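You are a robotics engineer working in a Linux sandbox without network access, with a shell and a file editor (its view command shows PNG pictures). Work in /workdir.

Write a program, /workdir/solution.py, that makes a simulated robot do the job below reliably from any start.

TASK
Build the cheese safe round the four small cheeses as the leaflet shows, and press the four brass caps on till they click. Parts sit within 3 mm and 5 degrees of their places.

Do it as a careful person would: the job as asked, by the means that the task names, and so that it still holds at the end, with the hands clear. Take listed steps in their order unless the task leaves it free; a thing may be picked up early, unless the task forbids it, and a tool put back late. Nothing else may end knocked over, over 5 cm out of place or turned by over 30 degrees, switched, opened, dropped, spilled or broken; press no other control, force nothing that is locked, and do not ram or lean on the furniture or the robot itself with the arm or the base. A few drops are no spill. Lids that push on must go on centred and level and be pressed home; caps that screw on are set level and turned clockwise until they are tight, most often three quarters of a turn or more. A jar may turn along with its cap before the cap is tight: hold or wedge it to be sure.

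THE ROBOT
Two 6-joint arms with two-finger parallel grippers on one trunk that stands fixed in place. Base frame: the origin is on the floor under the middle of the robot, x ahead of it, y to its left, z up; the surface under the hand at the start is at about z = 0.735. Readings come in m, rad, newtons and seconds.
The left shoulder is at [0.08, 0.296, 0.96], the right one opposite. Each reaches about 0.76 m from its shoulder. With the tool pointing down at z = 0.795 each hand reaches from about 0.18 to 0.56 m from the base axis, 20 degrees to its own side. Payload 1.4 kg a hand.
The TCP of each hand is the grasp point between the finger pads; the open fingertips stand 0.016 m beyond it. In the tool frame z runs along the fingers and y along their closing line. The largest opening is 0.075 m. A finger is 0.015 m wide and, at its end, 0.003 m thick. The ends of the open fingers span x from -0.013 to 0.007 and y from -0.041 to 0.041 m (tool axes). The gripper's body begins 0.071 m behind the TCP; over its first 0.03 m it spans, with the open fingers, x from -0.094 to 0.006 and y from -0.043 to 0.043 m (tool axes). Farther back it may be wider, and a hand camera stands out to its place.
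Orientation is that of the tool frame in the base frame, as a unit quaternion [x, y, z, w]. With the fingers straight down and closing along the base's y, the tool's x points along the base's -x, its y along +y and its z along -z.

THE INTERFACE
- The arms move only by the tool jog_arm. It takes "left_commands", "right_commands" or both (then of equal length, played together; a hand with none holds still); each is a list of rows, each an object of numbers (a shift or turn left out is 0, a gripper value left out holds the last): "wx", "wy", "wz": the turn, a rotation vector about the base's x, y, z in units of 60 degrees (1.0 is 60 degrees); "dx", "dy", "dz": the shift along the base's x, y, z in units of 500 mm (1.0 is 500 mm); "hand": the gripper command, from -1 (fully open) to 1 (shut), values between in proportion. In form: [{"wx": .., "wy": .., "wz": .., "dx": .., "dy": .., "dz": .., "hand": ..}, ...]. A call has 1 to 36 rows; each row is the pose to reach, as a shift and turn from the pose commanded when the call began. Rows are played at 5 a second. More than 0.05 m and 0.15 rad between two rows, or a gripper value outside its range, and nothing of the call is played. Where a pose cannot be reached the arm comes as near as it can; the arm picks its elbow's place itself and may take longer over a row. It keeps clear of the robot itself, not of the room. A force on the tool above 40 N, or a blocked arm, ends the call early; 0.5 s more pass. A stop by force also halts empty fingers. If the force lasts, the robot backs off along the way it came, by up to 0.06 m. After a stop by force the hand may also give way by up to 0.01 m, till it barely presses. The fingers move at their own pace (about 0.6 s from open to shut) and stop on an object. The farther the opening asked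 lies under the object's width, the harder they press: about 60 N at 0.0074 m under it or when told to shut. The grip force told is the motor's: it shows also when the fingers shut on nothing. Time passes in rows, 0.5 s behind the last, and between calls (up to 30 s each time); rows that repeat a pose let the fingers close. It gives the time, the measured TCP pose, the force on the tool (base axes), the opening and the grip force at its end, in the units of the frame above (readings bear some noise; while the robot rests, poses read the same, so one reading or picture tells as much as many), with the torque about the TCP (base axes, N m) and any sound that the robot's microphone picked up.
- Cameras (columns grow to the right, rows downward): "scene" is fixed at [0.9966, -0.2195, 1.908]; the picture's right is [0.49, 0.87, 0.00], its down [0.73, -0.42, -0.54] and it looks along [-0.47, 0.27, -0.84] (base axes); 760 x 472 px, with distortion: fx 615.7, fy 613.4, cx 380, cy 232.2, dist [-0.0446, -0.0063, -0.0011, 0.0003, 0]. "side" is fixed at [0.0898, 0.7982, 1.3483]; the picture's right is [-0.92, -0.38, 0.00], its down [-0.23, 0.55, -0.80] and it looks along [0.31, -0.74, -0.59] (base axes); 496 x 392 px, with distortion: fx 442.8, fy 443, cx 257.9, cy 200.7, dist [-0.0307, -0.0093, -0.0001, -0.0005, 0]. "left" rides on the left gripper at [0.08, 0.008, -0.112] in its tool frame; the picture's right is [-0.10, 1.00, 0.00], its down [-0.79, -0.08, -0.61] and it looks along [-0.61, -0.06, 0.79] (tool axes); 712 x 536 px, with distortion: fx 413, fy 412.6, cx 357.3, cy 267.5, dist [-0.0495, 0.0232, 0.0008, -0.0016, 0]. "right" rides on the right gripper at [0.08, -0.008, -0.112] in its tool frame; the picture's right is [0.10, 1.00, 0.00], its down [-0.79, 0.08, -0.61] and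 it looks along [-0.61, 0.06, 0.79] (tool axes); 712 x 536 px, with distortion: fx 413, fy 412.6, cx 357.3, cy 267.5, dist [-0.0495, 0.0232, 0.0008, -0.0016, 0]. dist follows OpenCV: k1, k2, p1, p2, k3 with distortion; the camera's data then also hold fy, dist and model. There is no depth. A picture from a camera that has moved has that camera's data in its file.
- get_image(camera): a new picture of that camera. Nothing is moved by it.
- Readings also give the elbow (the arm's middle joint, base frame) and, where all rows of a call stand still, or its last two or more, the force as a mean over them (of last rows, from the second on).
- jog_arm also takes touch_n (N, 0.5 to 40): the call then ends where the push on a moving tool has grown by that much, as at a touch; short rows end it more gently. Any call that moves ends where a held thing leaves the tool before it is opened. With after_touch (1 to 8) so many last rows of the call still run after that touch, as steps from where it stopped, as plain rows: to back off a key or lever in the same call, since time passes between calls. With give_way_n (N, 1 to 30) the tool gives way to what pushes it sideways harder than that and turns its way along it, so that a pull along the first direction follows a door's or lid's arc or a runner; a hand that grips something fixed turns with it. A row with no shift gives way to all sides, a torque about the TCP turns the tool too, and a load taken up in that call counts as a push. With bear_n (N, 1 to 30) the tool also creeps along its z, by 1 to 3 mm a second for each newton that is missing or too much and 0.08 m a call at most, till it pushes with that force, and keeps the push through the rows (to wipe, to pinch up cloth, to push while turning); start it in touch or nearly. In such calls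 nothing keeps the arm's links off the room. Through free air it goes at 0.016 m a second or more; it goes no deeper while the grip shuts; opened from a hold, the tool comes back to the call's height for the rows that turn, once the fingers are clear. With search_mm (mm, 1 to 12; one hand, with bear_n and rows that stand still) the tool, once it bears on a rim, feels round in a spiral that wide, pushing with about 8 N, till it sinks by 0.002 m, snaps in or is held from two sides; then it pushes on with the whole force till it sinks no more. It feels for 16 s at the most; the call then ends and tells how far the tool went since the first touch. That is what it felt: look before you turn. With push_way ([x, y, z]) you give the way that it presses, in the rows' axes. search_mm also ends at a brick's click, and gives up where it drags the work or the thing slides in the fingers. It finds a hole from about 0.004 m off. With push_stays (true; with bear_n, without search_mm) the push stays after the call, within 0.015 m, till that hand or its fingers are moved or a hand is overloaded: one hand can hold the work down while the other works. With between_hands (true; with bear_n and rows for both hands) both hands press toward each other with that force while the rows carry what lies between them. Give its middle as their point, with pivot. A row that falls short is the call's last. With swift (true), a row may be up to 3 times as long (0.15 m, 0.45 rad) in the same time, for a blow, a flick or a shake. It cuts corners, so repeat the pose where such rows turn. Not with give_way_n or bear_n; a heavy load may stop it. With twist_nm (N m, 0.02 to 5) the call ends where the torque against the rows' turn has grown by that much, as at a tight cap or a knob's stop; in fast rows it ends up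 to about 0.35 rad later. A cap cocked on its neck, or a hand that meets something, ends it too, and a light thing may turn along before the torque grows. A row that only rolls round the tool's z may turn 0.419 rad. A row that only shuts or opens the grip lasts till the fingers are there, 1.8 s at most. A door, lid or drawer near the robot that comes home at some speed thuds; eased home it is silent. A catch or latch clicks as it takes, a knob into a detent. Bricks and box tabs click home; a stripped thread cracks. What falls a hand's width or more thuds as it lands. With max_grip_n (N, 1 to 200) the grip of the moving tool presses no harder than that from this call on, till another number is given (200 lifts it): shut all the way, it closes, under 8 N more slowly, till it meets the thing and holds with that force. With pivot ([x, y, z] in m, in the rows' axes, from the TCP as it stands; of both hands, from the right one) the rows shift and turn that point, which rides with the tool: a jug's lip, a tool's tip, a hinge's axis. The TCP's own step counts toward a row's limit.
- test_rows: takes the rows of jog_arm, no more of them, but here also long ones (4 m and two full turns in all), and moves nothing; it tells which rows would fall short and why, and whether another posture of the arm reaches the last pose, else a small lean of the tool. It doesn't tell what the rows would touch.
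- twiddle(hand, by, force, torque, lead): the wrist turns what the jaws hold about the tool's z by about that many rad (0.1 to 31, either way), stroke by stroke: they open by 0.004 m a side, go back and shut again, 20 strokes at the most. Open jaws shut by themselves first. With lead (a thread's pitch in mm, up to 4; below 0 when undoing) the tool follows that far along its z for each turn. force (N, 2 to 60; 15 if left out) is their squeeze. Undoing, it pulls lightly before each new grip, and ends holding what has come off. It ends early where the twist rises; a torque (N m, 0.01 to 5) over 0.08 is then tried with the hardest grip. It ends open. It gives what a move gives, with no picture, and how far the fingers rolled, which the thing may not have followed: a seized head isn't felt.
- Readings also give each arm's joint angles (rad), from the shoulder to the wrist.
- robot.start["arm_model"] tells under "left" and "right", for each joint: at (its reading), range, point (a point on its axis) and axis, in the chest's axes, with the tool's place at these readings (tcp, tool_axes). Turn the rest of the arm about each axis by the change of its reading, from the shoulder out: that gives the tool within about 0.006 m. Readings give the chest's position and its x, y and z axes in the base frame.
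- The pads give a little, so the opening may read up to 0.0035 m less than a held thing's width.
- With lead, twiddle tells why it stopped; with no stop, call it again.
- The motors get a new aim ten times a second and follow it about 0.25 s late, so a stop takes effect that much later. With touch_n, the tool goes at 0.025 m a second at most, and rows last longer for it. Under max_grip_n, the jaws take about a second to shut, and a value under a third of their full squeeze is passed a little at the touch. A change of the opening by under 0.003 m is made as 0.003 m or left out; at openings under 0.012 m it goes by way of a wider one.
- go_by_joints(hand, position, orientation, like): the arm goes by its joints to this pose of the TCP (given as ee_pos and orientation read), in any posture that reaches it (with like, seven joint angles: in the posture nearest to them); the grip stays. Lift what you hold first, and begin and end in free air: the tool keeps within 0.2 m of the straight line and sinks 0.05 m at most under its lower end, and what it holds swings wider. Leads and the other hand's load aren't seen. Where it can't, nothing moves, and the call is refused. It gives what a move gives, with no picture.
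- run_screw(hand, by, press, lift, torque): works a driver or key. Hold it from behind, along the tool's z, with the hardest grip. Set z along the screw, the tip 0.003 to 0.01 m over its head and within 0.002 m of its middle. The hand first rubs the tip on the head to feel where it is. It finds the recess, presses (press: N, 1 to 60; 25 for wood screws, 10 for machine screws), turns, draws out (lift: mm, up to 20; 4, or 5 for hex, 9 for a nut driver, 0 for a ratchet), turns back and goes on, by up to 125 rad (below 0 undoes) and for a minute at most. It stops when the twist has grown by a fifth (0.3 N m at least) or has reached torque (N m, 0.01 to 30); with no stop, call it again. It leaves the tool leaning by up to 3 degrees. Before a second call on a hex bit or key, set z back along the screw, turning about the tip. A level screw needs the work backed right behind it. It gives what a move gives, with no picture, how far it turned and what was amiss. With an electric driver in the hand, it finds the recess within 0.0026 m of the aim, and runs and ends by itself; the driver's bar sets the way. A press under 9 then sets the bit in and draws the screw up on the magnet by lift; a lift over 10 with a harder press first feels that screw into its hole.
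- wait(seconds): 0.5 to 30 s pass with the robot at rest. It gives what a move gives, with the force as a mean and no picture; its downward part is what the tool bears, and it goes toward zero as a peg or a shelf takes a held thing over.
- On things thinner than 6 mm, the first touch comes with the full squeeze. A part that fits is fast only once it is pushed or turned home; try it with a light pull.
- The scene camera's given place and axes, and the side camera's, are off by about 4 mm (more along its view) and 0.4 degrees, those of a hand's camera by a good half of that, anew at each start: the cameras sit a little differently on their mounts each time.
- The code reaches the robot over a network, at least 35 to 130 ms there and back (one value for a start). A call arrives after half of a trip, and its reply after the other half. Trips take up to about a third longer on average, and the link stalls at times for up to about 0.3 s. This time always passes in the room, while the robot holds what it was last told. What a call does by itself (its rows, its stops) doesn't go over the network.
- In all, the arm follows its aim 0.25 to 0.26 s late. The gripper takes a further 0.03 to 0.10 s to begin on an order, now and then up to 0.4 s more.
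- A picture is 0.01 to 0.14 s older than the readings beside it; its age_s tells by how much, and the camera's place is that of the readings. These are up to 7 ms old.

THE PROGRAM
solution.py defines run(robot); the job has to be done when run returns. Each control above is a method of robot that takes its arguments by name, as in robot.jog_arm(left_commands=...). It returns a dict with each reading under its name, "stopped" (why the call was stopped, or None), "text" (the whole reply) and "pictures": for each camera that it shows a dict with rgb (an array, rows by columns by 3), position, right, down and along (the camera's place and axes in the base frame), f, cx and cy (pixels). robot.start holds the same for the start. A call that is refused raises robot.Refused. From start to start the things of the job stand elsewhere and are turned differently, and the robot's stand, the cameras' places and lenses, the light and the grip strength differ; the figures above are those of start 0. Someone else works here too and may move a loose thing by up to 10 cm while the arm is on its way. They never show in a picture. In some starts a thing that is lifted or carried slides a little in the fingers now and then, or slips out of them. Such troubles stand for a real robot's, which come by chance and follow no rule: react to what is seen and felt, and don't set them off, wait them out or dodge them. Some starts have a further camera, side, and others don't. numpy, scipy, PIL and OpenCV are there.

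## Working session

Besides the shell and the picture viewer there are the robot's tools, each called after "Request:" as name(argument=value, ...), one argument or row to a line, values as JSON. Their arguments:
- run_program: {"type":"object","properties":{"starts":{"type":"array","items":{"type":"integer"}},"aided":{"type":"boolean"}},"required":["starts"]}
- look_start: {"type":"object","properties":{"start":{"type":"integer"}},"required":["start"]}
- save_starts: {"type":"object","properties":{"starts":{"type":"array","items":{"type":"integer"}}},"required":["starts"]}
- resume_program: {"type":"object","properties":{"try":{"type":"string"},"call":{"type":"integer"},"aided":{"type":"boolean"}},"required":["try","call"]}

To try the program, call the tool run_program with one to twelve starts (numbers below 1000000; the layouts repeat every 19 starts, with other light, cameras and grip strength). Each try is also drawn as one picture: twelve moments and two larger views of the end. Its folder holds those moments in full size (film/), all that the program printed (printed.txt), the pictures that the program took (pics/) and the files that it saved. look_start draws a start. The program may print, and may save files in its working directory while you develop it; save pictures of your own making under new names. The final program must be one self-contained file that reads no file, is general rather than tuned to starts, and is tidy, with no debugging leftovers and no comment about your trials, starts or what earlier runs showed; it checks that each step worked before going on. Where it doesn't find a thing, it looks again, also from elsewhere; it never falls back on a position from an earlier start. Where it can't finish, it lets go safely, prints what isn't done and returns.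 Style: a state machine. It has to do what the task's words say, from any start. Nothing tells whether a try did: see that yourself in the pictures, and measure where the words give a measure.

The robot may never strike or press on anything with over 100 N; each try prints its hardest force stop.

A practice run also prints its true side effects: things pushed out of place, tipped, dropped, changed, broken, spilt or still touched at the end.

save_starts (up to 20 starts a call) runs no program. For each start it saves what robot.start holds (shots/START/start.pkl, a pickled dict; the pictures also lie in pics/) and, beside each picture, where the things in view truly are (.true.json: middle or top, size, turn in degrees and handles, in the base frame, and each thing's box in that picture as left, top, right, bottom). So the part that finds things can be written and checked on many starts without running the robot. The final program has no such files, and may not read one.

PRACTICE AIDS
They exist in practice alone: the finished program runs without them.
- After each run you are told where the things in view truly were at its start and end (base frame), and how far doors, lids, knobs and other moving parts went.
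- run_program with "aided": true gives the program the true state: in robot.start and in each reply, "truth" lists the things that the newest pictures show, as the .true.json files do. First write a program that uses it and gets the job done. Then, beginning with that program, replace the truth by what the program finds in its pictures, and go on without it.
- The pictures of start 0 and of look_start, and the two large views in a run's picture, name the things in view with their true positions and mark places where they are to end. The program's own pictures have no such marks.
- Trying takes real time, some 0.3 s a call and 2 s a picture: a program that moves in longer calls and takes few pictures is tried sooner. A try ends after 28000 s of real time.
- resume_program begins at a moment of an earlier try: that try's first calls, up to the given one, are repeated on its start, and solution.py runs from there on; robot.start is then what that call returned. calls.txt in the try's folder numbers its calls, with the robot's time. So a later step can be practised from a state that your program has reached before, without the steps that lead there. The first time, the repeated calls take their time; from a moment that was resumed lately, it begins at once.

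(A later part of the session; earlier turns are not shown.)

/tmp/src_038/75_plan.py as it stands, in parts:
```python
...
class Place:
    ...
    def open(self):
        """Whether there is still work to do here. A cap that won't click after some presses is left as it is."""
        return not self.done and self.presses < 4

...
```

```bash
cd /workdir; export OMP_NUM_THREADS=1; time timeout 570 python3 dev/capfeat.py a 038_start75 038_start59 038_start60 038_start64 038_start65 038_start66 038_start69 038_start71 038_start74 2>&1 | tail -5; cat /tmp/cmp.txt | tail -12
```

```text
old 12 runs  cpu/look 0.20
  cheese n107 xy mean 0.80 p50 0.64 p90 1.14 p97 1.54 max 10.9 >2mm 1 | z p90 1.3 | yaw p90 0.0
  post   n 36 xy mean 0.79 p50 0.66 p90 1.38 p97 1.66 max 2.1 >2mm 1 | z p90 1.6 | yaw p90 1.5
  panel  n291 xy mean 1.88 p50 1.30 p90 3.80 p97 6.18 max 11.9 >2mm 93 | z p90 1.7 | yaw p90 0.9
  roof   n 20 xy mean 0.98 p50 0.96 p90 1.49 p97 1.84 max 2.2 >2mm 1 | z p90 2.1 | yaw p90 0.3
  cap    n 18 xy mean 0.79 p50 0.76 p90 1.18 p97 1.30 max 1.3 >2mm 0 | z p90 1.1 | yaw p90 0.0
b 12 runs  cpu/look 0.18
  cheese n107 xy mean 0.66 p50 0.61 p90 1.08 p97 1.32 max 1.6 >2mm 0 | z p90 1.1 | yaw p90 0.0
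  post   n 36 xy mean 0.78 p50 0.74 p90 1.14 p97 1.34 max 2.2 >2mm 1 | z p90 1.6 | yaw p90 1.6
  panel  n291 xy mean 1.20 p50 0.91 p90 2.02 p97 3.78 max 14.6 >2mm 31 | z p90 1.0 | yaw p90 0.7
  roof   n 20 xy mean 0.65 p50 0.66 p90 1.00 p97 1.05 max 1.1 >2mm 0 | z p90 1.8 | yaw p90 0.4
  cap    n 18 xy mean 0.71 p50 0.59 p90 1.21 p97 1.41 max 1.5 >2mm 0 | z p90 1.1 | yaw p90 0.0
real	5m37.919s
user	4m1.753s
sys	0m2.730s
```

```bash
cd /workdir; cat > /tmp/cf.py <<'EOF'
import pickle,numpy as np
np.set_printoptions(precision=3,suppress=True,linewidth=200)
D=pickle.load(open('/tmp/capfeat_a.pkl','rb'))
def f(d):
    C=d['C'][d['ok']]
    if len(C)<12: return (np.nan,)*3
    ch=np.c_[C[:,0]-C[:,1],C[:,1]-C[:,2]]
    dev=np.abs(ch-np.median(ch,0))
    l=C.mean(1)
    return np.median(dev[:,0]),np.median(np.linalg.norm(dev,axis=1)),np.median(np.abs(l-np.median(l)))
real=[d for d in D if d['d']<.015]; fake=[d for d in D if d['d']>=.015]
for name,S in(('real',real),('fake',fake)):
    F=np.array([f(d) for d in S]); print(name,len(S),np.isnan(F[:,0]).sum()); print(np.nanpercentile(F,[0,5,25,50,75,90,97,100],axis=0).T)
    print('merit',np.percentile([d['merit']+.5*d['score'] for d in S],[0,5,25,50,75,95,100]))
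for d in real:
    if f(d)[1]>.045: print('real',d['run'],d['c'],d['cam'],d['m'],np.array(f(d)),d['ok'].sum())
for d in fake:
    if not f(d)[1]>.06: print('fake',d['run'],d['c'],d['cam'],d['m'],np.array(f(d)),d['ok'].sum(),round(d['merit']+.5*d['score'],2),round(d['d'],3))
EOF
python3 /tmp/cf.py
```

```text
real 139 0
[[0.008 0.009 0.013 0.016 0.02  0.03  0.035 0.08 ]
 [0.02  0.021 0.026 0.034 0.043 0.054 0.071 0.181]
 [0.022 0.03  0.042 0.058 0.082 0.13  0.187 0.43 ]]
merit [0.85  0.929 1.132 1.258 1.366 1.517 1.677]
fake 797 0
[[0.005 0.01  0.018 0.027 0.059 0.126 0.164 0.287]
 [0.011 0.022 0.033 0.057 0.12  0.217 0.264 0.413]
 [0.008 0.035 0.053 0.083 0.168 0.286 0.372 0.644]]
merit [0.798 0.889 1.052 1.222 1.374 1.551 1.729]
real 038_start75 768 right [ 0.319 -0.115  0.742] [0.017 0.06  0.139] 120
real 038_start75 768 right [ 0.319 -0.102  0.741] [0.022 0.078 0.163] 120
real 038_start75 768 right [ 0.319 -0.118  0.744] [0.021 0.067 0.123] 117
real 038_start59 5 scene [ 0.278 -0.033  0.744] [0.015 0.053 0.163] 120
real 038_start59 5 scene [ 0.274 -0.03   0.747] [0.02  0.059 0.183] 120
real 038_start59 6 side [ 0.277 -0.034  0.743] [0.02  0.051 0.24 ] 119
real 038_start59 6 side [ 0.274 -0.029  0.747] [0.023 0.051 0.308] 120
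real 038_start59 8 left [ 0.279 -0.033  0.744] [0.018 0.061 0.082] 104
real 038_start59 8 left [ 0.279 -0.033  0.744] [0.02  0.06  0.078] 104
real 038_start59 10 right [ 0.279 -0.033  0.744] [0.018 0.046 0.128] 120
real 038_start59 10 right [ 0.278 -0.032  0.743] [0.018 0.045 0.124] 120
real 038_start59 10 right [ 0.275 -0.032  0.747] [0.019 0.049 0.116] 120
real 038_start59 743 left [ 0.283 -0.032  0.744] [0.08  0.181 0.43 ] 112
real 038_start65 14 right [ 0.659 -0.018  0.744] [0.023 0.052 0.058] 112
real 038_start65 657 right [ 0.658 -0.02   0.745] [0.021 0.066 0.052] 82
real 038_start65 746 right [ 0.656 -0.017  0.738] [0.016 0.045 0.109] 111
real 038_start65 746 right [ 0.652 -0.022  0.742] [0.016 0.048 0.103] 103
real 038_start65 749 right [ 0.66  -0.016  0.741] [0.037 0.054 0.17 ] 99
real 038_start65 751 right [ 0.663 -0.009  0.741] [0.023 0.054 0.097] 116
real 038_start66 557 right [ 0.479 -0.025  0.744] [0.035 0.065 0.17 ] 118
real 038_start66 557 right [ 0.48  -0.025  0.743] [0.037 0.064 0.171] 118
real 038_start69 12 right [ 0.332 -0.12   0.744] [0.033 0.072 0.101] 120
real 038_start69 12 right [ 0.329 -0.122  0.747] [0.033 0.074 0.109] 120
real 038_start69 652 right [ 0.336 -0.12   0.744] [0.033 0.05  0.079] 120
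real 038_start69 652 right [ 0.335 -0.123  0.747] [0.033 0.048 0.078] 120
real 038_start71 16 left [0.571 0.241 0.744] [0.033 0.052 0.187] 112
real 038_start71 16 left [0.572 0.241 0.744] [0.033 0.052 0.188] 112
real 038_start71 16 left [0.571 0.239 0.747] [0.033 0.05  0.181] 113
real 038_start71 16 left [0.571 0.24  0.747] [0.032 0.05  0.18 ] 113
real 038_start74 654 right [ 0.598 -0.095  0.741] [0.039 0.088 0.088] 120
fake 038_start75 5 scene [ 0.614 -0.25   0.744] [0.018 0.03  0.04 ] 113 1.38 0.324
fake 038_start75 5 scene [ 0.639 -0.035  0.744] [0.018 0.037 0.043] 120 1.39 0.331
fake 038_start75 5 scene [ 0.617 -0.247  0.746] [0.017 0.029 0.042] 112 1.25 0.326
fake 038_start75 5 scene [ 0.638 -0.038  0.747] [0.019 0.036 0.046] 120 1.39 0.329
fake 038_start75 6 side [ 0.724 -0.228  0.743] [0.021 0.035 0.054] 120 1.29 0.42
fake 038_start75 6 side [ 0.613 -0.253  0.744] [0.018 0.029 0.049] 120 1.35 0.324
fake 038_start75 6 side [ 0.721 -0.229  0.745] [0.02  0.034 0.05 ] 120 1.23 0.418
fake 038_start75 6 side [ 0.623 -0.253  0.743] [0.022 0.04  0.054] 120 1.1 0.333
fake 038_start75 6 side [ 0.723 -0.223  0.747] [0.016 0.031 0.044] 120 1.1 0.418
fake 038_start75 6 side [ 0.617 -0.256  0.747] [0.022 0.035 0.053] 120 1.15 0.329
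fake 038_start75 6 side [ 0.717 -0.23   0.747] [0.021 0.035 0.054] 120 1.08 0.414
fake 038_start75 6 side [ 0.623 -0.25   0.746] [0.021 0.038 0.053] 120 0.94 0.332
fake 038_start75 8 left [ 0.636 -0.039  0.744] [0.01  0.018 0.03 ] 94 1.33 0.326
fake 038_start75 8 left [ 0.72  -0.223  0.744] [0.019 0.032 0.043] 117 1.37 0.415
fake 038_start75 8 left [ 0.614 -0.254  0.742] [0.014 0.027 0.039] 116 1.33 0.325
fake 038_start75 8 left [ 0.613 -0.251  0.744] [0.013 0.023 0.039] 114 1.28 0.323
fake 038_start75 8 left [ 0.636 -0.042  0.743] [0.011 0.019 0.031] 88 1.25 0.326
fake 038_start75 8 left [ 0.635 -0.037  0.747] [0.009 0.02  0.027] 98 1.19 0.326
fake 038_start75 8 left [ 0.618 -0.252  0.746] [0.016 0.025 0.04 ] 115 1.19 0.328
fake 038_start75 8 left [ 0.616 -0.249  0.748] [0.015 0.025 0.04 ] 114 1.16 0.325
fake 038_start75 8 left [ 0.639 -0.043  0.747] [0.01  0.019 0.032] 86 0.94 0.328
fake 038_start75 10 right [ 0.638 -0.039  0.744] [0.012 0.028 0.04 ] 118 1.2 0.328
fake 038_start75 10 right [ 0.631 -0.04   0.744] [0.011 0.029 0.033] 115 1.14 0.321
fake 038_start75 10 right [ 0.638 -0.034  0.743] [0.011 0.027 0.044] 118 1.08 0.329
fake 038_start75 10 right [ 0.635 -0.038  0.747] [0.009 0.023 0.035] 118 1.12 0.326
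fake 038_start75 10 right [ 0.633 -0.04   0.748] [0.01  0.029 0.036] 116 0.97 0.323
fake 038_start75 10 right [ 0.638 -0.036  0.745] [0.011 0.026 0.042] 118 1.01 0.328
fake 038_start75 12 left [ 0.636 -0.039  0.744] [0.009 0.018 0.029] 118 1.26 0.326
fake 038_start75 12 left [ 0.722 -0.223  0.744] [0.019 0.034 0.049] 85 1.26 0.417
fake 038_start75 12 left [ 0.637 -0.043  0.743] [0.009 0.019 0.031] 119 1.29 0.326
fake 038_start75 12 left [ 0.722 -0.228  0.742] [0.022 0.041 0.045] 84 1.05 0.419
fake 038_start75 12 left [ 0.638 -0.041  0.748] [0.008 0.019 0.033] 120 1.09 0.328
fake 038_start75 12 left [ 0.641 -0.043  0.747] [0.009 0.019 0.036] 120 1.03 0.33
fake 038_start75 12 left [ 0.722 -0.229  0.746] [0.023 0.037 0.053] 80 0.93 0.418
fake 038_start75 14 right [ 0.614 -0.254  0.743] [0.021 0.044 0.057] 112 1.42 0.326
fake 038_start75 14 right [ 0.62  -0.253  0.741] [0.021 0.054 0.057] 114 1.4 0.331
fake 038_start75 14 right [ 0.637 -0.042  0.744] [0.012 0.022 0.035] 113 1.25 0.327
fake 038_start75 14 right [ 0.644 -0.037  0.741] [0.014 0.02  0.045] 117 1.21 0.334
fake 038_start75 14 right [ 0.648 -0.027  0.741] [0.018 0.025 0.057] 111 1.0 0.341
fake 038_start75 14 right [ 0.646 -0.035  0.747] [0.017 0.021 0.048] 116 0.98 0.337
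fake 038_start75 22 left [ 0.637 -0.042  0.743] [0.025 0.056 0.058] 117 1.66 0.327
fake 038_start75 22 left [ 0.621 -0.266  0.743] [0.01  0.03  0.028] 52 1.24 0.337
fake 038_start75 22 left [ 0.614 -0.244  0.743] [0.006 0.014 0.014] 21 1.36 0.322
fake 038_start75 22 left [ 0.622 -0.266  0.747] [0.01  0.026 0.026] 51 0.97 0.338
fake 038_start75 22 left [ 0.617 -0.244  0.746] [0.005 0.011 0.008] 21 1.19 0.324
fake 038_start75 622 left [0.322 0.434 0.744] [0.02  0.059 0.103] 55 0.91 0.55
fake 038_start75 699 left [ 0.64  -0.046  0.743] [0.034 0.058 0.095] 117 1.63 0.329
fake 038_start75 703 left [ 0.638 -0.041  0.743] [0.023 0.045 0.055] 120 1.57 0.328
fake 038_start59 5 scene [ 0.404 -0.084  0.744] [0.009 0.021 0.049] 120 1.42 0.136
fake 038_start59 5 scene [0.611 0.116 0.744] [0.008 0.021 0.047] 86 1.52 0.361
fake 038_start59 5 scene [ 0.467 -0.038  0.744] [0.011 0.025 0.069] 120 1.18 0.187
fake 038_start59 5 scene [0.606 0.109 0.744] [0.008 0.024 0.053] 75 1.25 0.353
fake 038_start59 5 scene [ 0.405 -0.086  0.747] [0.01  0.02  0.055] 120 1.14 0.137
fake 038_start59 5 scene [0.61  0.117 0.747] [0.008 0.022 0.047] 84 1.29 0.36
fake 038_start59 5 scene [ 0.467 -0.036  0.747] [0.011 0.025 0.068] 120 1.22 0.187
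fake 038_start59 5 scene [0.607 0.111 0.748] [0.008 0.023 0.053] 77 1.17 0.356
fake 038_start59 6 side [ 0.405 -0.086  0.744] [0.016 0.026 0.056] 120 1.41 0.137
fake 038_start59 6 side [ 0.471 -0.04   0.744] [0.011 0.02  0.076] 120 1.45 0.192
fake 038_start59 6 side [0.609 0.117 0.744] [0.006 0.019 0.097] 117 1.45 0.36
fake 038_start59 6 side [ 0.472 -0.041  0.744] [0.011 0.02  0.072] 120 1.37 0.192
fake 038_start59 6 side [ 0.407 -0.086  0.747] [0.016 0.024 0.05 ] 120 1.3 0.139
fake 038_start59 6 side [ 0.468 -0.039  0.747] [0.013 0.023 0.078] 120 1.39 0.188
fake 038_start59 6 side [0.607 0.116 0.747] [0.007 0.02  0.099] 115 1.19 0.357
fake 038_start59 6 side [ 0.469 -0.04   0.747] [0.011 0.022 0.076] 120 1.36 0.189
fake 038_start59 8 left [0.611 0.116 0.744] [0.007 0.021 0.067] 76 1.46 0.361
fake 038_start59 8 left [ 0.404 -0.084  0.744] [0.017 0.026 0.047] 120 1.35 0.136
fake 038_start59 8 left [0.61  0.116 0.745] [0.006 0.022 0.071] 74 1.26 0.361
fake 038_start59 8 left [0.609 0.113 0.747] [0.008 0.024 0.064] 78 1.21 0.358
fake 038_start59 8 left [ 0.408 -0.085  0.748] [0.016 0.027 0.046] 120 1.18 0.14
fake 038_start59 10 right [ 0.404 -0.084  0.744] [0.018 0.033 0.053] 86 1.51 0.136
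fake 038_start59 10 right [ 0.473 -0.04   0.744] [0.008 0.02  0.047] 96 1.22 0.193
fake 038_start59 10 right [0.612 0.116 0.743] [0.008 0.023 0.079] 99 1.65 0.362
fake 038_start59 10 right [ 0.405 -0.086  0.747] [0.013 0.032 0.047] 81 1.12 0.138
fake 038_start59 10 right [0.612 0.114 0.746] [0.01  0.024 0.08 ] 98 1.26 0.361
fake 038_start59 12 left [0.612 0.116 0.744] [0.009 0.029 0.051] 88 1.48 0.362
fake 038_start59 12 left [ 0.473 -0.039  0.744] [0.012 0.026 0.062] 112 1.59 0.194
fake 038_start59 12 left [ 0.472 -0.037  0.745] [0.013 0.026 0.06 ] 111 1.32 0.193
fake 038_start59 12 left [0.61  0.114 0.747] [0.009 0.028 0.05 ] 83 1.07 0.359
fake 038_start59 12 left [ 0.471 -0.034  0.748] [0.013 0.026 0.054] 104 0.98 0.191
fake 038_start59 15 left [0.612 0.115 0.743] [0.008 0.02  0.122] 105 1.58 0.362
fake 038_start59 15 left [0.611 0.115 0.745] [0.009 0.02  0.122] 104 1.37 0.361
fake 038_start59 17 left [0.613 0.117 0.742] [0.014 0.038 0.158] 81 1.45 0.363
fake 038_start59 17 left [0.612 0.115 0.744] [0.016 0.043 0.157] 79 1.43 0.361
fake 038_start59 29 left [ 0.42  -0.139  0.743] [0.024 0.046 0.141] 110 1.56 0.179
fake 038_start59 31 left [ 0.405 -0.084  0.744] [0.019 0.033 0.063] 120 1.42 0.136
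fake 038_start59 31 left [ 0.473 -0.039  0.744] [0.016 0.032 0.066] 73 1.51 0.193
fake 038_start59 31 left [ 0.42  -0.138  0.744] [0.012 0.025 0.063] 110 1.45 0.178
fake 038_start59 31 left [ 0.405 -0.084  0.743] [0.021 0.034 0.063] 120 1.3 0.137
fake 038_start59 31 left [ 0.409 -0.087  0.745] [0.017 0.033 0.053] 120 1.02 0.142
fake 038_start59 37 right [ 0.553 -0.031  0.741] [0.012 0.035 0.063] 29 1.01 0.273
fake 038_start59 42 right [ 0.473 -0.039  0.744] [0.013 0.023 0.145] 52 1.15 0.193
fake 038_start59 653 right [ 0.407 -0.084  0.744] [0.013 0.033 0.11 ] 120 1.38 0.139
fake 038_start59 653 right [ 0.476 -0.04   0.744] [0.014 0.052 0.129] 120 1.51 0.196
fake 038_start59 653 right [ 0.423 -0.14   0.744] [0.044 0.058 0.188] 114 1.45 0.181
fake 038_start59 653 right [ 0.408 -0.084  0.744] [0.013 0.032 0.11 ] 120 1.31 0.139
fake 038_start59 653 right [ 0.408 -0.084  0.743] [0.013 0.033 0.108] 120 1.09 0.139
fake 038_start59 696 right [ 0.41  -0.083  0.744] [0.019 0.036 0.051] 82 1.32 0.141
fake 038_start59 696 right [ 0.41  -0.083  0.744] [0.019 0.036 0.047] 82 1.13 0.141
fake 038_start59 790 left [ 0.409 -0.085  0.744] [0.013 0.03  0.065] 110 1.38 0.141
fake 038_start59 790 left [ 0.41  -0.087  0.742] [0.013 0.031 0.06 ] 112 1.29 0.143
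fake 038_start60 5 scene [0.629 0.043 0.744] [0.011 0.028 0.044] 120 1.41 0.319
fake 038_start60 5 scene [ 0.579 -0.253  0.744] [0.016 0.035 0.044] 120 1.4 0.252
fake 038_start60 5 scene [ 0.464 -0.175  0.744] [0.013 0.028 0.053] 120 1.36 0.114
fake 038_start60 5 scene [0.63  0.04  0.747] [0.01  0.025 0.041] 120 1.43 0.318
fake 038_start60 5 scene [ 0.579 -0.25   0.747] [0.015 0.033 0.038] 120 1.2 0.25
fake 038_start60 6 side [0.631 0.042 0.743] [0.01  0.027 0.055] 114 1.38 0.32
fake 038_start60 6 side [0.629 0.045 0.747] [0.008 0.026 0.06 ] 111 1.05 0.321
fake 038_start60 8 left [ 0.463 -0.176  0.744] [0.015 0.024 0.059] 120 1.42 0.113
fake 038_start60 8 left [ 0.582 -0.255  0.744] [0.02  0.043 0.055] 120 1.64 0.255
fake 038_start60 8 left [0.628 0.044 0.744] [0.011 0.027 0.064] 116 1.47 0.319
fake 038_start60 8 left [ 0.584 -0.258  0.742] [0.016 0.043 0.053] 120 1.52 0.258
fake 038_start60 8 left [0.628 0.044 0.744] [0.011 0.028 0.066] 116 1.25 0.319
fake 038_start60 8 left [ 0.466 -0.173  0.747] [0.012 0.025 0.049] 120 1.25 0.115
fake 038_start60 8 left [ 0.58  -0.251  0.746] [0.017 0.037 0.049] 120 1.29 0.251
fake 038_start60 8 left [0.625 0.04  0.747] [0.012 0.029 0.063] 113 0.93 0.314
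fake 038_start60 10 right [ 0.463 -0.177  0.744] [0.021 0.04  0.075] 120 1.48 0.113
fake 038_start60 10 right [0.628 0.043 0.743] [0.015 0.035 0.075] 115 1.43 0.318
fake 038_start60 10 right [ 0.582 -0.256  0.744] [0.023 0.033 0.057] 60 1.56 0.255
fake 038_start60 10 right [ 0.467 -0.176  0.747] [0.02  0.042 0.074] 120 1.06 0.117
fake 038_start60 10 right [0.627 0.042 0.746] [0.014 0.032 0.074] 114 1.04 0.317
fake 038_start60 10 right [ 0.579 -0.256  0.747] [0.022 0.035 0.053] 60 1.3 0.253
fake 038_start60 12 right [ 0.463 -0.176  0.743] [0.014 0.034 0.062] 120 1.36 0.113
fake 038_start60 12 right [0.627 0.043 0.743] [0.013 0.031 0.081] 109 1.68 0.318
fake 038_start60 12 right [ 0.581 -0.256  0.744] [0.032 0.048 0.075] 120 1.7 0.255
fake 038_start60 12 right [0.626 0.041 0.745] [0.014 0.031 0.074] 104 1.58 0.315
fake 038_start60 12 right [ 0.467 -0.179  0.747] [0.015 0.035 0.07 ] 118 1.26 0.118
fake 038_start60 12 right [0.633 0.041 0.746] [0.015 0.032 0.09 ] 114 1.18 0.321
fake 038_start60 14 left [0.628 0.044 0.744] [0.01  0.024 0.055] 118 1.36 0.319
fake 038_start60 14 left [0.628 0.044 0.744] [0.01  0.024 0.056] 118 1.24 0.319
fake 038_start60 16 right [0.629 0.046 0.743] [0.019 0.034 0.087] 94 1.69 0.321
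fake 038_start60 16 right [ 0.464 -0.174  0.742] [0.014 0.042 0.07 ] 55 1.35 0.113
fake 038_start60 16 right [0.633 0.051 0.741] [0.02  0.033 0.099] 97 1.65 0.327
fake 038_start60 16 right [ 0.582 -0.256  0.744] [0.032 0.055 0.091] 120 1.64 0.255
fake 038_start60 16 right [ 0.462 -0.178  0.744] [0.021 0.048 0.067] 51 1.24 0.113
fake 038_start60 16 right [0.633 0.044 0.746] [0.016 0.033 0.088] 98 1.14 0.323
fake 038_start60 16 right [ 0.466 -0.182  0.747] [0.019 0.04  0.073] 55 0.87 0.119
fake 038_start60 18 left [0.628 0.044 0.744] [0.011 0.026 0.054] 116 1.41 0.319
fake 038_start60 18 left [ 0.582 -0.256  0.744] [0.009 0.022 0.026] 64 1.26 0.256
fake 038_start60 18 left [0.628 0.044 0.744] [0.011 0.027 0.054] 116 1.27 0.319
fake 038_start60 18 left [0.629 0.044 0.742] [0.01  0.026 0.058] 118 1.2 0.32
fake 038_start60 21 left [0.633 0.041 0.743] [0.019 0.051 0.11 ] 113 0.96 0.322
fake 038_start60 29 left [ 0.589 -0.264  0.741] [0.023 0.035 0.063] 120 1.61 0.266
fake 038_start60 34 left [ 0.419 -0.157  0.743] [0.023 0.038 0.07 ] 120 1.42 0.065
fake 038_start60 34 left [ 0.472 -0.183  0.742] [0.023 0.056 0.088] 118 1.0 0.124
fake 038_start60 34 left [ 0.589 -0.27   0.743] [0.022 0.039 0.072] 120 1.31 0.269
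fake 038_start60 36 left [ 0.418 -0.156  0.744] [0.01  0.022 0.068] 120 1.48 0.064
fake 038_start60 36 left [ 0.464 -0.178  0.743] [0.015 0.033 0.072] 120 1.43 0.115
fake 038_start60 36 left [ 0.581 -0.255  0.744] [0.027 0.052 0.066] 110 1.69 0.254
fake 038_start60 36 left [ 0.462 -0.177  0.744] [0.015 0.034 0.072] 120 1.38 0.113
fake 038_start60 36 left [ 0.467 -0.174  0.746] [0.019 0.034 0.056] 119 1.2 0.116
fake 038_start60 36 left [ 0.461 -0.174  0.747] [0.015 0.031 0.057] 120 1.11 0.111
fake 038_start60 587 right [ 0.422 -0.157  0.744] [0.021 0.044 0.078] 112 1.46 0.068
< truncated lines 193-276 >
..._start65 12 right [0.631 0.078 0.744] [0.025 0.043 0.07 ] 96 1.33 0.099
fake 038_start65 12 right [0.633 0.079 0.742] [0.027 0.043 0.073] 98 1.32 0.099
fake 038_start65 12 right [ 0.771 -0.173  0.745] [0.015 0.03  0.052] 110 1.44 0.19
fake 038_start65 12 right [0.631 0.077 0.744] [0.023 0.04  0.069] 95 1.19 0.098
fake 038_start65 14 right [0.632 0.078 0.743] [0.021 0.058 0.055] 70 1.33 0.099
fake 038_start65 14 right [ 0.772 -0.172  0.744] [0.033 0.052 0.098] 80 1.54 0.191
fake 038_start65 14 right [0.645 0.079 0.743] [0.019 0.042 0.045] 94 0.93 0.097
fake 038_start65 22 right [ 0.757 -0.183  0.747] [0.023 0.037 0.054] 115 1.26 0.192
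fake 038_start65 22 right [ 0.438 -0.077  0.745] [0.024 0.036 0.08 ] 105 1.16 0.233
fake 038_start65 22 right [ 0.751 -0.186  0.747] [0.022 0.038 0.052] 117 0.87 0.192
fake 038_start65 22 right [ 0.437 -0.079  0.748] [0.028 0.039 0.079] 109 1.04 0.235
fake 038_start65 24 right [ 0.439 -0.074  0.743] [0.018 0.045 0.138] 112 1.25 0.231
fake 038_start65 29 right [ 0.652 -0.028  0.748] [0.025 0.041 0.135] 110 1.23 0.016
fake 038_start65 93 left [0.632 0.078 0.743] [0.019 0.027 0.055] 99 1.41 0.099
fake 038_start65 93 left [0.636 0.074 0.739] [0.02  0.029 0.059] 109 1.31 0.094
fake 038_start65 109 left [ 0.539 -0.179  0.744] [0.009 0.031 0.028] 120 1.46 0.205
fake 038_start65 109 left [ 0.439 -0.074  0.744] [0.021 0.038 0.065] 102 1.53 0.232
fake 038_start65 109 left [ 0.539 -0.18   0.743] [0.009 0.031 0.026] 120 1.2 0.206
fake 038_start65 109 left [ 0.542 -0.182  0.747] [0.008 0.033 0.03 ] 120 0.87 0.205
fake 038_start65 657 right [ 0.539 -0.179  0.744] [0.033 0.05  0.083] 116 1.46 0.205
fake 038_start65 657 right [ 0.54  -0.179  0.744] [0.033 0.051 0.083] 115 1.35 0.205
fake 038_start65 751 right [ 0.651 -0.028  0.747] [0.012 0.052 0.037] 120 1.36 0.017
fake 038_start65 753 right [ 0.648 -0.033  0.749] [0.013 0.05  0.035] 120 1.42 0.023
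fake 038_start65 771 right [ 0.424 -0.275  0.743] [0.03  0.048 0.1  ] 120 1.47 0.353
fake 038_start65 771 right [ 0.748 -0.178  0.746] [0.047 0.055 0.087] 111 1.51 0.183
fake 038_start65 773 right [ 0.422 -0.275  0.743] [0.024 0.057 0.061] 120 1.47 0.354
fake 038_start65 829 right [ 0.73  -0.178  0.744] [0.015 0.032 0.038] 112 1.73 0.175
fake 038_start65 829 right [ 0.73  -0.178  0.744] [0.015 0.032 0.042] 113 1.48 0.175
fake 038_start65 829 right [ 0.727 -0.176  0.747] [0.015 0.033 0.043] 112 1.16 0.173
fake 038_start65 847 right [ 0.377 -0.174  0.742] [0.014 0.034 0.091] 120 1.1 0.327
fake 038_start65 847 right [ 0.379 -0.18   0.744] [0.014 0.032 0.097] 120 1.1 0.328
fake 038_start65 847 right [ 0.38  -0.189  0.745] [0.013 0.038 0.11 ] 114 1.14 0.332
fake 038_start65 849 right [ 0.379 -0.179  0.743] [0.022 0.047 0.112] 120 1.52 0.328
fake 038_start65 849 right [ 0.378 -0.181  0.746] [0.024 0.054 0.124] 120 1.06 0.329
fake 038_start65 854 left [ 0.379 -0.18   0.743] [0.018 0.027 0.046] 114 1.35 0.328
fake 038_start65 854 left [ 0.379 -0.178  0.745] [0.014 0.026 0.045] 112 1.23 0.327
fake 038_start65 854 left [ 0.379 -0.186  0.741] [0.017 0.027 0.046] 118 1.04 0.33
fake 038_start66 4 scene [ 0.751 -0.136  0.744] [0.022 0.034 0.065] 120 1.45 0.293
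fake 038_start66 4 scene [ 0.643 -0.211  0.743] [0.013 0.025 0.035] 112 1.36 0.248
fake 038_start66 4 scene [ 0.639 -0.209  0.744] [0.011 0.026 0.031] 112 1.32 0.243
fake 038_start66 4 scene [ 0.751 -0.137  0.744] [0.022 0.034 0.064] 120 1.28 0.293
fake 038_start66 4 scene [ 0.644 -0.206  0.747] [0.013 0.025 0.036] 117 1.27 0.245
fake 038_start66 4 scene [ 0.644 -0.211  0.747] [0.012 0.024 0.035] 113 1.11 0.249
fake 038_start66 4 scene [ 0.752 -0.14   0.747] [0.025 0.034 0.068] 120 0.92 0.296
fake 038_start66 5 side [ 0.753 -0.136  0.744] [0.021 0.033 0.059] 120 1.58 0.295
fake 038_start66 5 side [ 0.65  -0.211  0.744] [0.015 0.025 0.039] 120 1.3 0.253
fake 038_start66 5 side [ 0.644 -0.211  0.744] [0.017 0.026 0.043] 120 1.37 0.249
fake 038_start66 5 side [ 0.644 -0.211  0.744] [0.018 0.027 0.041] 120 1.35 0.249
fake 038_start66 5 side [ 0.752 -0.138  0.747] [0.022 0.035 0.055] 120 1.24 0.294
fake 038_start66 5 side [ 0.654 -0.212  0.747] [0.016 0.025 0.042] 120 1.13 0.256
fake 038_start66 5 side [ 0.643 -0.209  0.747] [0.016 0.027 0.039] 120 1.06 0.247
fake 038_start66 14 right [ 0.752 -0.135  0.742] [0.02  0.031 0.057] 120 1.43 0.293
fake 038_start66 14 right [ 0.643 -0.21   0.743] [0.022 0.039 0.09 ] 120 1.36 0.248
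fake 038_start66 14 right [ 0.644 -0.209  0.742] [0.021 0.038 0.088] 120 1.28 0.247
fake 038_start66 19 right [ 0.643 -0.211  0.743] [0.023 0.049 0.046] 110 1.47 0.248
fake 038_start66 22 right [ 0.757 -0.142  0.743] [0.03  0.055 0.091] 103 1.31 0.301
fake 038_start66 22 right [ 0.763 -0.143  0.741] [0.028 0.049 0.086] 100 1.23 0.306
fake 038_start66 510 right [ 0.642 -0.211  0.743] [0.034 0.057 0.094] 120 1.45 0.248
fake 038_start66 510 right [ 0.555 -0.249  0.744] [0.016 0.039 0.087] 109 1.32 0.238
fake 038_start66 510 right [ 0.556 -0.249  0.744] [0.016 0.039 0.082] 109 1.17 0.238
fake 038_start66 510 right [ 0.642 -0.21   0.744] [0.035 0.059 0.095] 120 1.17 0.247
fake 038_start66 510 right [ 0.556 -0.249  0.744] [0.017 0.039 0.083] 109 1.15 0.238
fake 038_start66 510 right [ 0.556 -0.246  0.747] [0.013 0.038 0.08 ] 111 1.0 0.236
fake 038_start66 599 right [ 0.754 -0.136  0.744] [0.032 0.044 0.082] 120 1.31 0.295
fake 038_start66 599 right [ 0.758 -0.132  0.742] [0.029 0.049 0.078] 120 1.18 0.298
fake 038_start66 709 right [ 0.713 -0.142  0.743] [0.025 0.032 0.062] 120 1.46 0.26
fake 038_start66 709 right [ 0.711 -0.141  0.744] [0.024 0.031 0.061] 120 1.37 0.259
fake 038_start66 709 right [ 0.715 -0.143  0.747] [0.024 0.031 0.061] 120 1.05 0.263
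fake 038_start66 727 left [ 0.361 -0.119  0.744] [0.036 0.044 0.101] 113 1.57 0.154
fake 038_start66 727 left [ 0.362 -0.118  0.747] [0.038 0.051 0.11 ] 115 1.11 0.152
fake 038_start69 5 scene [ 0.727 -0.132  0.744] [0.022 0.033 0.05 ] 120 1.13 0.397
fake 038_start69 5 scene [ 0.592 -0.239  0.744] [0.026 0.04  0.051] 120 1.47 0.287
fake 038_start69 5 scene [ 0.593 -0.239  0.745] [0.026 0.041 0.05 ] 120 1.34 0.289
fake 038_start69 5 scene [ 0.73  -0.128  0.746] [0.02  0.031 0.042] 120 1.21 0.4
fake 038_start69 5 scene [ 0.597 -0.238  0.747] [0.026 0.038 0.056] 120 0.91 0.291
fake 038_start69 6 side [0.458 0.438 0.744] [0.03  0.059 0.082] 60 0.95 0.572
fake 038_start69 8 left [ 0.591 -0.239  0.743] [0.02  0.035 0.045] 94 1.4 0.287
fake 038_start69 8 left [ 0.594 -0.242  0.741] [0.018 0.032 0.044] 99 1.28 0.291
fake 038_start69 8 left [ 0.573 -0.042  0.743] [0.023 0.032 0.078] 80 1.38 0.255
fake 038_start69 8 left [ 0.589 -0.229  0.743] [0.023 0.037 0.051] 86 1.18 0.281
fake 038_start69 8 left [ 0.591 -0.228  0.747] [0.022 0.032 0.049] 84 0.87 0.282
fake 038_start69 12 right [ 0.572 -0.042  0.744] [0.039 0.046 0.086] 63 1.36 0.254
fake 038_start69 12 right [ 0.573 -0.042  0.743] [0.038 0.044 0.081] 64 1.27 0.256
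fake 038_start69 16 right [ 0.575 -0.039  0.741] [0.026 0.044 0.075] 101 1.32 0.258
fake 038_start69 16 right [ 0.572 -0.043  0.744] [0.026 0.039 0.065] 95 1.24 0.254
fake 038_start69 18 right [ 0.73  -0.126  0.742] [0.028 0.041 0.067] 120 1.59 0.4
fake 038_start69 18 right [ 0.725 -0.13   0.744] [0.026 0.04  0.066] 120 1.48 0.395
fake 038_start69 18 right [ 0.738 -0.12   0.74 ] [0.032 0.046 0.073] 116 1.5 0.408
fake 038_start69 18 right [ 0.726 -0.131  0.746] [0.026 0.039 0.068] 120 0.9 0.396
fake 038_start69 20 right [ 0.574 -0.041  0.743] [0.018 0.046 0.086] 102 1.37 0.256
fake 038_start69 20 right [ 0.594 -0.238  0.743] [0.031 0.044 0.054] 54 1.42 0.289
fake 038_start69 20 right [ 0.574 -0.039  0.742] [0.023 0.046 0.083] 106 1.28 0.257
fake 038_start69 20 right [ 0.728 -0.128  0.743] [0.025 0.044 0.058] 120 1.61 0.398
fake 038_start69 20 right [ 0.574 -0.031  0.742] [0.028 0.046 0.096] 114 0.84 0.259
fake 038_start69 23 left [ 0.574 -0.042  0.743] [0.02  0.042 0.09 ] 116 1.43 0.256
fake 038_start69 29 left [ 0.586 -0.067  0.747] [0.024 0.034 0.06 ] 86 0.92 0.261
fake 038_start69 39 left [ 0.6   -0.239  0.742] [0.022 0.043 0.06 ] 85 1.24 0.295
fake 038_start69 39 left [ 0.592 -0.237  0.744] [0.022 0.049 0.055] 81 1.25 0.287
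fake 038_start69 39 left [ 0.594 -0.231  0.746] [0.022 0.043 0.052] 86 0.94 0.286
fake 038_start69 562 right [ 0.733 -0.127  0.743] [0.022 0.053 0.067] 120 1.53 0.403
fake 038_start69 562 right [ 0.459 -0.179  0.744] [0.016 0.03  0.091] 108 1.26 0.142
fake 038_start69 562 right [ 0.731 -0.127  0.744] [0.022 0.048 0.066] 120 1.36 0.401
fake 038_start69 562 right [ 0.729 -0.127  0.745] [0.022 0.049 0.064] 120 1.28 0.399
fake 038_start69 562 right [ 0.459 -0.179  0.744] [0.016 0.029 0.091] 108 1.05 0.142
fake 038_start69 605 right [ 0.729 -0.127  0.744] [0.035 0.051 0.097] 120 1.41 0.399
fake 038_start69 605 right [ 0.735 -0.124  0.742] [0.04  0.058 0.11 ] 119 1.25 0.405
fake 038_start69 605 right [ 0.73  -0.129  0.747] [0.04  0.059 0.118] 120 1.12 0.4
fake 038_start69 668 right [ 0.361 -0.2    0.744] [0.017 0.032 0.042] 120 1.53 0.086
fake 038_start69 668 right [ 0.356 -0.201  0.744] [0.02  0.034 0.046] 120 0.97 0.085
fake 038_start69 668 right [ 0.36  -0.2    0.744] [0.018 0.033 0.044] 120 1.26 0.086
fake 038_start69 726 right [ 0.713 -0.135  0.742] [0.018 0.046 0.057] 120 1.48 0.383
fake 038_start69 726 right [ 0.711 -0.135  0.743] [0.019 0.049 0.062] 120 1.39 0.381
fake 038_start69 726 right [ 0.709 -0.135  0.745] [0.022 0.054 0.061] 120 1.16 0.379
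fake 038_start69 743 right [ 0.791 -0.123  0.743] [0.03  0.043 0.061] 120 1.63 0.461
fake 038_start71 4 scene [ 0.475 -0.099  0.744] [0.015 0.028 0.044] 120 1.36 0.356
fake 038_start71 4 scene [0.599 0.106 0.743] [0.01  0.024 0.06 ] 117 1.34 0.14
fake 038_start71 4 scene [ 0.452 -0.026  0.744] [0.013 0.027 0.055] 115 1.39 0.294
fake 038_start71 4 scene [ 0.473 -0.1    0.747] [0.016 0.029 0.043] 120 1.31 0.357
fake 038_start71 4 scene [0.598 0.11  0.747] [0.01  0.022 0.055] 117 1.17 0.135
fake 038_start71 4 scene [ 0.449 -0.027  0.747] [0.011 0.026 0.053] 118 1.06 0.296
fake 038_start71 5 side [ 0.47  -0.097  0.744] [0.01  0.023 0.031] 118 1.35 0.355
fake 038_start71 5 side [ 0.451 -0.025  0.744] [0.009 0.02  0.055] 86 1.3 0.294
fake 038_start71 5 side [ 0.471 -0.099  0.748] [0.011 0.024 0.032] 118 1.27 0.356
fake 038_start71 5 side [ 0.448 -0.023  0.747] [0.009 0.019 0.048] 82 1.05 0.293
fake 038_start71 8 left [ 0.469 -0.097  0.745] [0.015 0.03  0.037] 120 1.44 0.355
fake 038_start71 8 left [0.598 0.105 0.744] [0.016 0.026 0.047] 120 1.66 0.14
fake 038_start71 8 left [ 0.453 -0.026  0.743] [0.017 0.025 0.045] 120 1.36 0.294
fake 038_start71 8 left [0.597 0.106 0.745] [0.014 0.027 0.046] 120 1.42 0.139
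fake 038_start71 8 left [0.597 0.107 0.746] [0.014 0.026 0.048] 120 1.19 0.138
fake 038_start71 8 left [ 0.45  -0.029  0.747] [0.017 0.023 0.053] 120 1.02 0.298
fake 038_start71 8 left [0.596 0.108 0.748] [0.014 0.025 0.046] 120 1.09 0.137
fake 038_start71 10 right [ 0.453 -0.025  0.744] [0.02  0.034 0.061] 120 1.55 0.294
fake 038_start71 10 right [ 0.469 -0.098  0.744] [0.017 0.04  0.042] 120 1.34 0.356
fake 038_start71 10 right [ 0.47  -0.098  0.743] [0.017 0.04  0.046] 120 1.15 0.356
fake 038_start71 10 right [ 0.451 -0.025  0.747] [0.022 0.032 0.048] 120 1.09 0.294
fake 038_start71 16 left [0.6   0.106 0.744] [0.012 0.03  0.034] 120 1.36 0.14
fake 038_start71 16 left [0.599 0.106 0.744] [0.012 0.03  0.036] 120 1.3 0.14
fake 038_start71 16 left [0.6   0.106 0.747] [0.013 0.029 0.035] 120 1.13 0.14
fake 038_start71 16 left [0.596 0.108 0.747] [0.012 0.031 0.035] 120 0.99 0.137
fake 038_start71 19 right [0.6   0.105 0.743] [0.024 0.058 0.06 ] 120 1.39 0.141
fake 038_start71 19 right [0.602 0.11  0.741] [0.019 0.059 0.053] 118 1.23 0.136
fake 038_start71 28 right [0.599 0.106 0.744] [0.032 0.053 0.07 ] 102 1.55 0.14
fake 038_start71 28 right [0.597 0.105 0.745] [0.032 0.054 0.069] 102 1.34 0.14
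fake 038_start71 31 right [0.6   0.106 0.743] [0.031 0.057 0.062] 119 1.65 0.14
fake 038_start74 4 scene [ 0.502 -0.228  0.744] [0.027 0.033 0.061] 120 1.39 0.157
fake 038_start74 4 scene [ 0.618 -0.252  0.744] [0.013 0.024 0.034] 120 1.38 0.148
fake 038_start74 4 scene [ 0.502 -0.225  0.747] [0.029 0.037 0.067] 120 1.31 0.155
fake 038_start74 4 scene [ 0.621 -0.251  0.747] [0.014 0.025 0.037] 120 1.14 0.148
fake 038_start74 5 side [ 0.609 -0.039  0.744] [0.016 0.021 0.05 ] 120 1.39 0.067
fake 038_start74 5 side [ 0.618 -0.249  0.744] [0.009 0.018 0.032] 120 1.43 0.145
fake 038_start74 5 side [ 0.607 -0.038  0.747] [0.015 0.021 0.046] 120 1.41 0.068
fake 038_start74 5 side [ 0.62  -0.248  0.747] [0.011 0.019 0.031] 120 1.35 0.145
fake 038_start74 10 right [ 0.604 -0.038  0.742] [0.021 0.033 0.05 ] 120 1.36 0.067
fake 038_start74 10 right [ 0.608 -0.04   0.746] [0.02  0.036 0.056] 120 1.11 0.065
fake 038_start74 16 right [ 0.605 -0.038  0.742] [0.022 0.032 0.054] 120 1.28 0.067
fake 038_start74 16 right [ 0.609 -0.033  0.739] [0.023 0.031 0.055] 120 1.21 0.072
fake 038_start74 18 right [ 0.618 -0.253  0.743] [0.016 0.044 0.054] 120 1.43 0.149
fake 038_start74 18 right [ 0.609 -0.036  0.739] [0.021 0.034 0.05 ] 120 1.4 0.07
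fake 038_start74 18 right [ 0.606 -0.037  0.741] [0.017 0.032 0.048] 120 1.25 0.068
fake 038_start74 18 right [ 0.601 -0.04   0.744] [0.02  0.032 0.043] 116 1.2 0.065
fake 038_start74 18 right [ 0.601 -0.045  0.747] [0.02  0.037 0.051] 117 0.99 0.06
fake 038_start74 20 right [ 0.603 -0.037  0.742] [0.021 0.033 0.049] 120 1.38 0.068
fake 038_start74 20 right [ 0.602 -0.04   0.744] [0.019 0.034 0.049] 120 1.3 0.065
fake 038_start74 20 right [ 0.604 -0.036  0.741] [0.021 0.035 0.05 ] 120 1.19 0.069
fake 038_start74 26 right [ 0.616 -0.252  0.744] [0.015 0.03  0.036] 120 1.29 0.148
fake 038_start74 26 right [ 0.602 -0.039  0.743] [0.02  0.054 0.049] 111 1.36 0.066
fake 038_start74 26 right [ 0.618 -0.25   0.742] [0.017 0.031 0.035] 120 1.22 0.146
fake 038_start74 26 right [ 0.61  -0.029  0.744] [0.018 0.045 0.048] 104 1.23 0.077
fake 038_start74 26 right [ 0.617 -0.252  0.747] [0.016 0.03  0.033] 120 1.13 0.148
fake 038_start74 26 right [ 0.607 -0.039  0.747] [0.02  0.052 0.045] 113 0.94 0.066
fake 038_start74 26 right [ 0.621 -0.247  0.746] [0.017 0.031 0.036] 120 0.93 0.143
fake 038_start74 28 right [ 0.603 -0.038  0.742] [0.017 0.034 0.043] 120 1.34 0.067
fake 038_start74 28 right [ 0.603 -0.039  0.744] [0.018 0.034 0.043] 120 1.32 0.066
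fake 038_start74 28 right [ 0.608 -0.033  0.743] [0.02  0.035 0.049] 120 0.88 0.073
fake 038_start74 31 right [ 0.602 -0.04   0.744] [0.018 0.034 0.046] 120 1.4 0.065
fake 038_start74 31 right [ 0.602 -0.039  0.743] [0.017 0.032 0.044] 120 1.39 0.066
fake 038_start74 763 right [ 0.383 -0.119  0.743] [0.021 0.032 0.052] 120 1.25 0.217
fake 038_start74 763 right [ 0.391 -0.116  0.743] [0.019 0.034 0.052] 120 0.9 0.209
fake 038_start74 763 right [ 0.382 -0.12   0.744] [0.021 0.035 0.055] 120 1.11 0.218
fake 038_start74 763 right [ 0.387 -0.115  0.746] [0.02  0.035 0.05 ] 120 0.89 0.213
```

```bash
cd /workdir; cat > /tmp/cf.py <<'EOF'
import pickle,numpy as np
np.set_printoptions(precision=3,suppress=True,linewidth=200)
D=pickle.load(open('/tmp/capfeat_a.pkl','rb'))
def f(d):
    C=d['C'][d['ok']]
    if len(C)<12: return (np.nan,)*4
    ch=np.c_[C[:,0]-C[:,1],C[:,1]-C[:,2]]
    dev=np.abs(ch-np.median(ch,0))
    R=d['C'].reshape(5,24,3); ok=d['ok'].reshape(5,24); both=ok&np.roll(ok,1,1)
    st=np.linalg.norm(R-np.roll(R,1,1),axis=2)[both]
    R2=np.stack([R[...,0]-R[...,1],R[...,1]-R[...,2]],-1); st2=np.linalg.norm(R2-np.roll(R2,1,1),axis=2)[both]
    return np.median(dev[:,0]),np.median(np.linalg.norm(dev,axis=1)),np.median(st),np.median(st2)
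off=lambda d: abs(d['m'][1])>.4 or d['m'][0]<.24
real=[d for d in D if not off(d)]; fake=[d for d in D if off(d)]
for name,S in(('real',real),('fake',fake)):
    F=np.array([f(d) for d in S]); print(name,len(S),np.isnan(F[:,0]).sum()); print(np.nanpercentile(F,[0,1,5,25,50,75,90,97,99,100],axis=0).T)
    print('merit',np.percentile([d['merit']+.5*d['score'] for d in S],[0,5,25,50,75,95,100]))
for k,th in((1,.08),(1,.09),(2,.15),(3,.05),(3,.06)):
    print(k,th,'real lost',sum(f(d)[k]>th for d in real),'fake kept',sum(f(d)[k]<=th for d in fake))
print([ (d['run'][-2:],d['c'],d['m'][:2].round(2).tolist(),round(d['merit']+.5*d['score'],2)) for d in real if f(d)[1]>.08][:25])
EOF
python3 /tmp/cf.py; tail -12 /tmp/cmp.txt
```

```text
real 763 0
[[0.005 0.008 0.009 0.015 0.021 0.033 0.051 0.08  0.116 0.15 ]
 [0.011 0.019 0.021 0.029 0.039 0.064 0.101 0.162 0.243 0.288]
 [0.013 0.032 0.038 0.051 0.066 0.091 0.118 0.165 0.212 0.394]
 [0.007 0.013 0.014 0.019 0.024 0.031 0.04  0.06  0.09  0.142]]
merit [0.798 0.94  1.149 1.281 1.391 1.569 1.729]
fake 173 0
[[0.017 0.028 0.042 0.076 0.113 0.151 0.188 0.223 0.265 0.287]
 [0.059 0.062 0.087 0.127 0.201 0.245 0.274 0.344 0.39  0.413]
 [0.084 0.096 0.133 0.206 0.288 0.382 0.484 0.584 0.606 0.649]
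 [0.026 0.036 0.047 0.083 0.108 0.157 0.214 0.247 0.262 0.289]]
merit [0.812 0.835 0.92  0.993 1.09  1.192 1.264]
1 0.08 real lost 109 fake kept 7
1 0.09 real lost 88 fake kept 10
2 0.15 real lost 37 fake kept 15
3 0.05 real lost 32 fake kept 11
3 0.06 real lost 23 fake kept 16
[('75', 16, [0.24, -0.2], np.float64(1.02)), ('75', 16, [0.25, -0.21], np.float64(1.01)), ('75', 16, [0.25, -0.22], np.float64(0.9)), ('75', 566, [0.72, -0.22], np.float64(1.19)), ('75', 732, [0.25, 0.39], np.float64(1.06)), ('59', 24, [0.47, -0.04], np.float64(1.54)), ('59', 24, [0.47, -0.04], np.float64(1.35)), ('59', 29, [0.47, -0.04], np.float64(1.48)), ('59', 29, [0.47, -0.04], np.float64(1.3)), ('59', 696, [0.48, -0.04], np.float64(1.45)), ('59', 696, [0.48, -0.04], np.float64(1.18)), ('59', 743, [0.28, -0.03], np.float64(1.43)), ('60', 23, [0.63, 0.04], np.float64(1.21)), ('60', 23, [0.65, 0.04], np.float64(0.99)), ('60', 23, [0.63, 0.04], np.float64(1.32)), ('60', 23, [0.63, 0.04], np.float64(1.24)), ('60', 23, [0.63, 0.04], np.float64(0.94)), ('60', 546, [0.47, -0.18], np.float64(1.39)), ('60', 546, [0.47, -0.18], np.float64(1.33)), ('60', 546, [0.58, -0.26], np.float64(1.55)), ('60', 546, [0.43, -0.16], np.float64(1.0)), ('60', 546, [0.57, -0.26], np.float64(0.94)), ('64', 21, [0.64, 0.02], np.float64(1.41)), ('64', 23, [0.48, -0.06], np.float64(1.34)), ('64', 28, [0.48, -0.06], np.float64(1.35))]
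old 12 runs  cpu/look 0.20
  cheese n107 xy mean 0.80 p50 0.64 p90 1.14 p97 1.54 max 10.9 >2mm 1 | z p90 1.3 | yaw p90 0.0
  post   n 36 xy mean 0.79 p50 0.66 p90 1.38 p97 1.66 max 2.1 >2mm 1 | z p90 1.6 | yaw p90 1.5
  panel  n291 xy mean 1.88 p50 1.30 p90 3.80 p97 6.18 max 11.9 >2mm 93 | z p90 1.7 | yaw p90 0.9
  roof   n 20 xy mean 0.98 p50 0.96 p90 1.49 p97 1.84 max 2.2 >2mm 1 | z p90 2.1 | yaw p90 0.3
  cap    n 18 xy mean 0.79 p50 0.76 p90 1.18 p97 1.30 max 1.3 >2mm 0 | z p90 1.1 | yaw p90 0.0
b 12 runs  cpu/look 0.18
  cheese n107 xy mean 0.66 p50 0.61 p90 1.08 p97 1.32 max 1.6 >2mm 0 | z p90 1.1 | yaw p90 0.0
  post   n 36 xy mean 0.78 p50 0.74 p90 1.14 p97 1.34 max 2.2 >2mm 1 | z p90 1.6 | yaw p90 1.6
  panel  n291 xy mean 1.20 p50 0.91 p90 2.02 p97 3.78 max 14.6 >2mm 31 | z p90 1.0 | yaw p90 0.7
  roof   n 20 xy mean 0.65 p50 0.66 p90 1.00 p97 1.05 max 1.1 >2mm 0 | z p90 1.8 | yaw p90 0.4
  cap    n 18 xy mean 0.71 p50 0.59 p90 1.21 p97 1.41 max 1.5 >2mm 0 | z p90 1.1 | yaw p90 0.0
```

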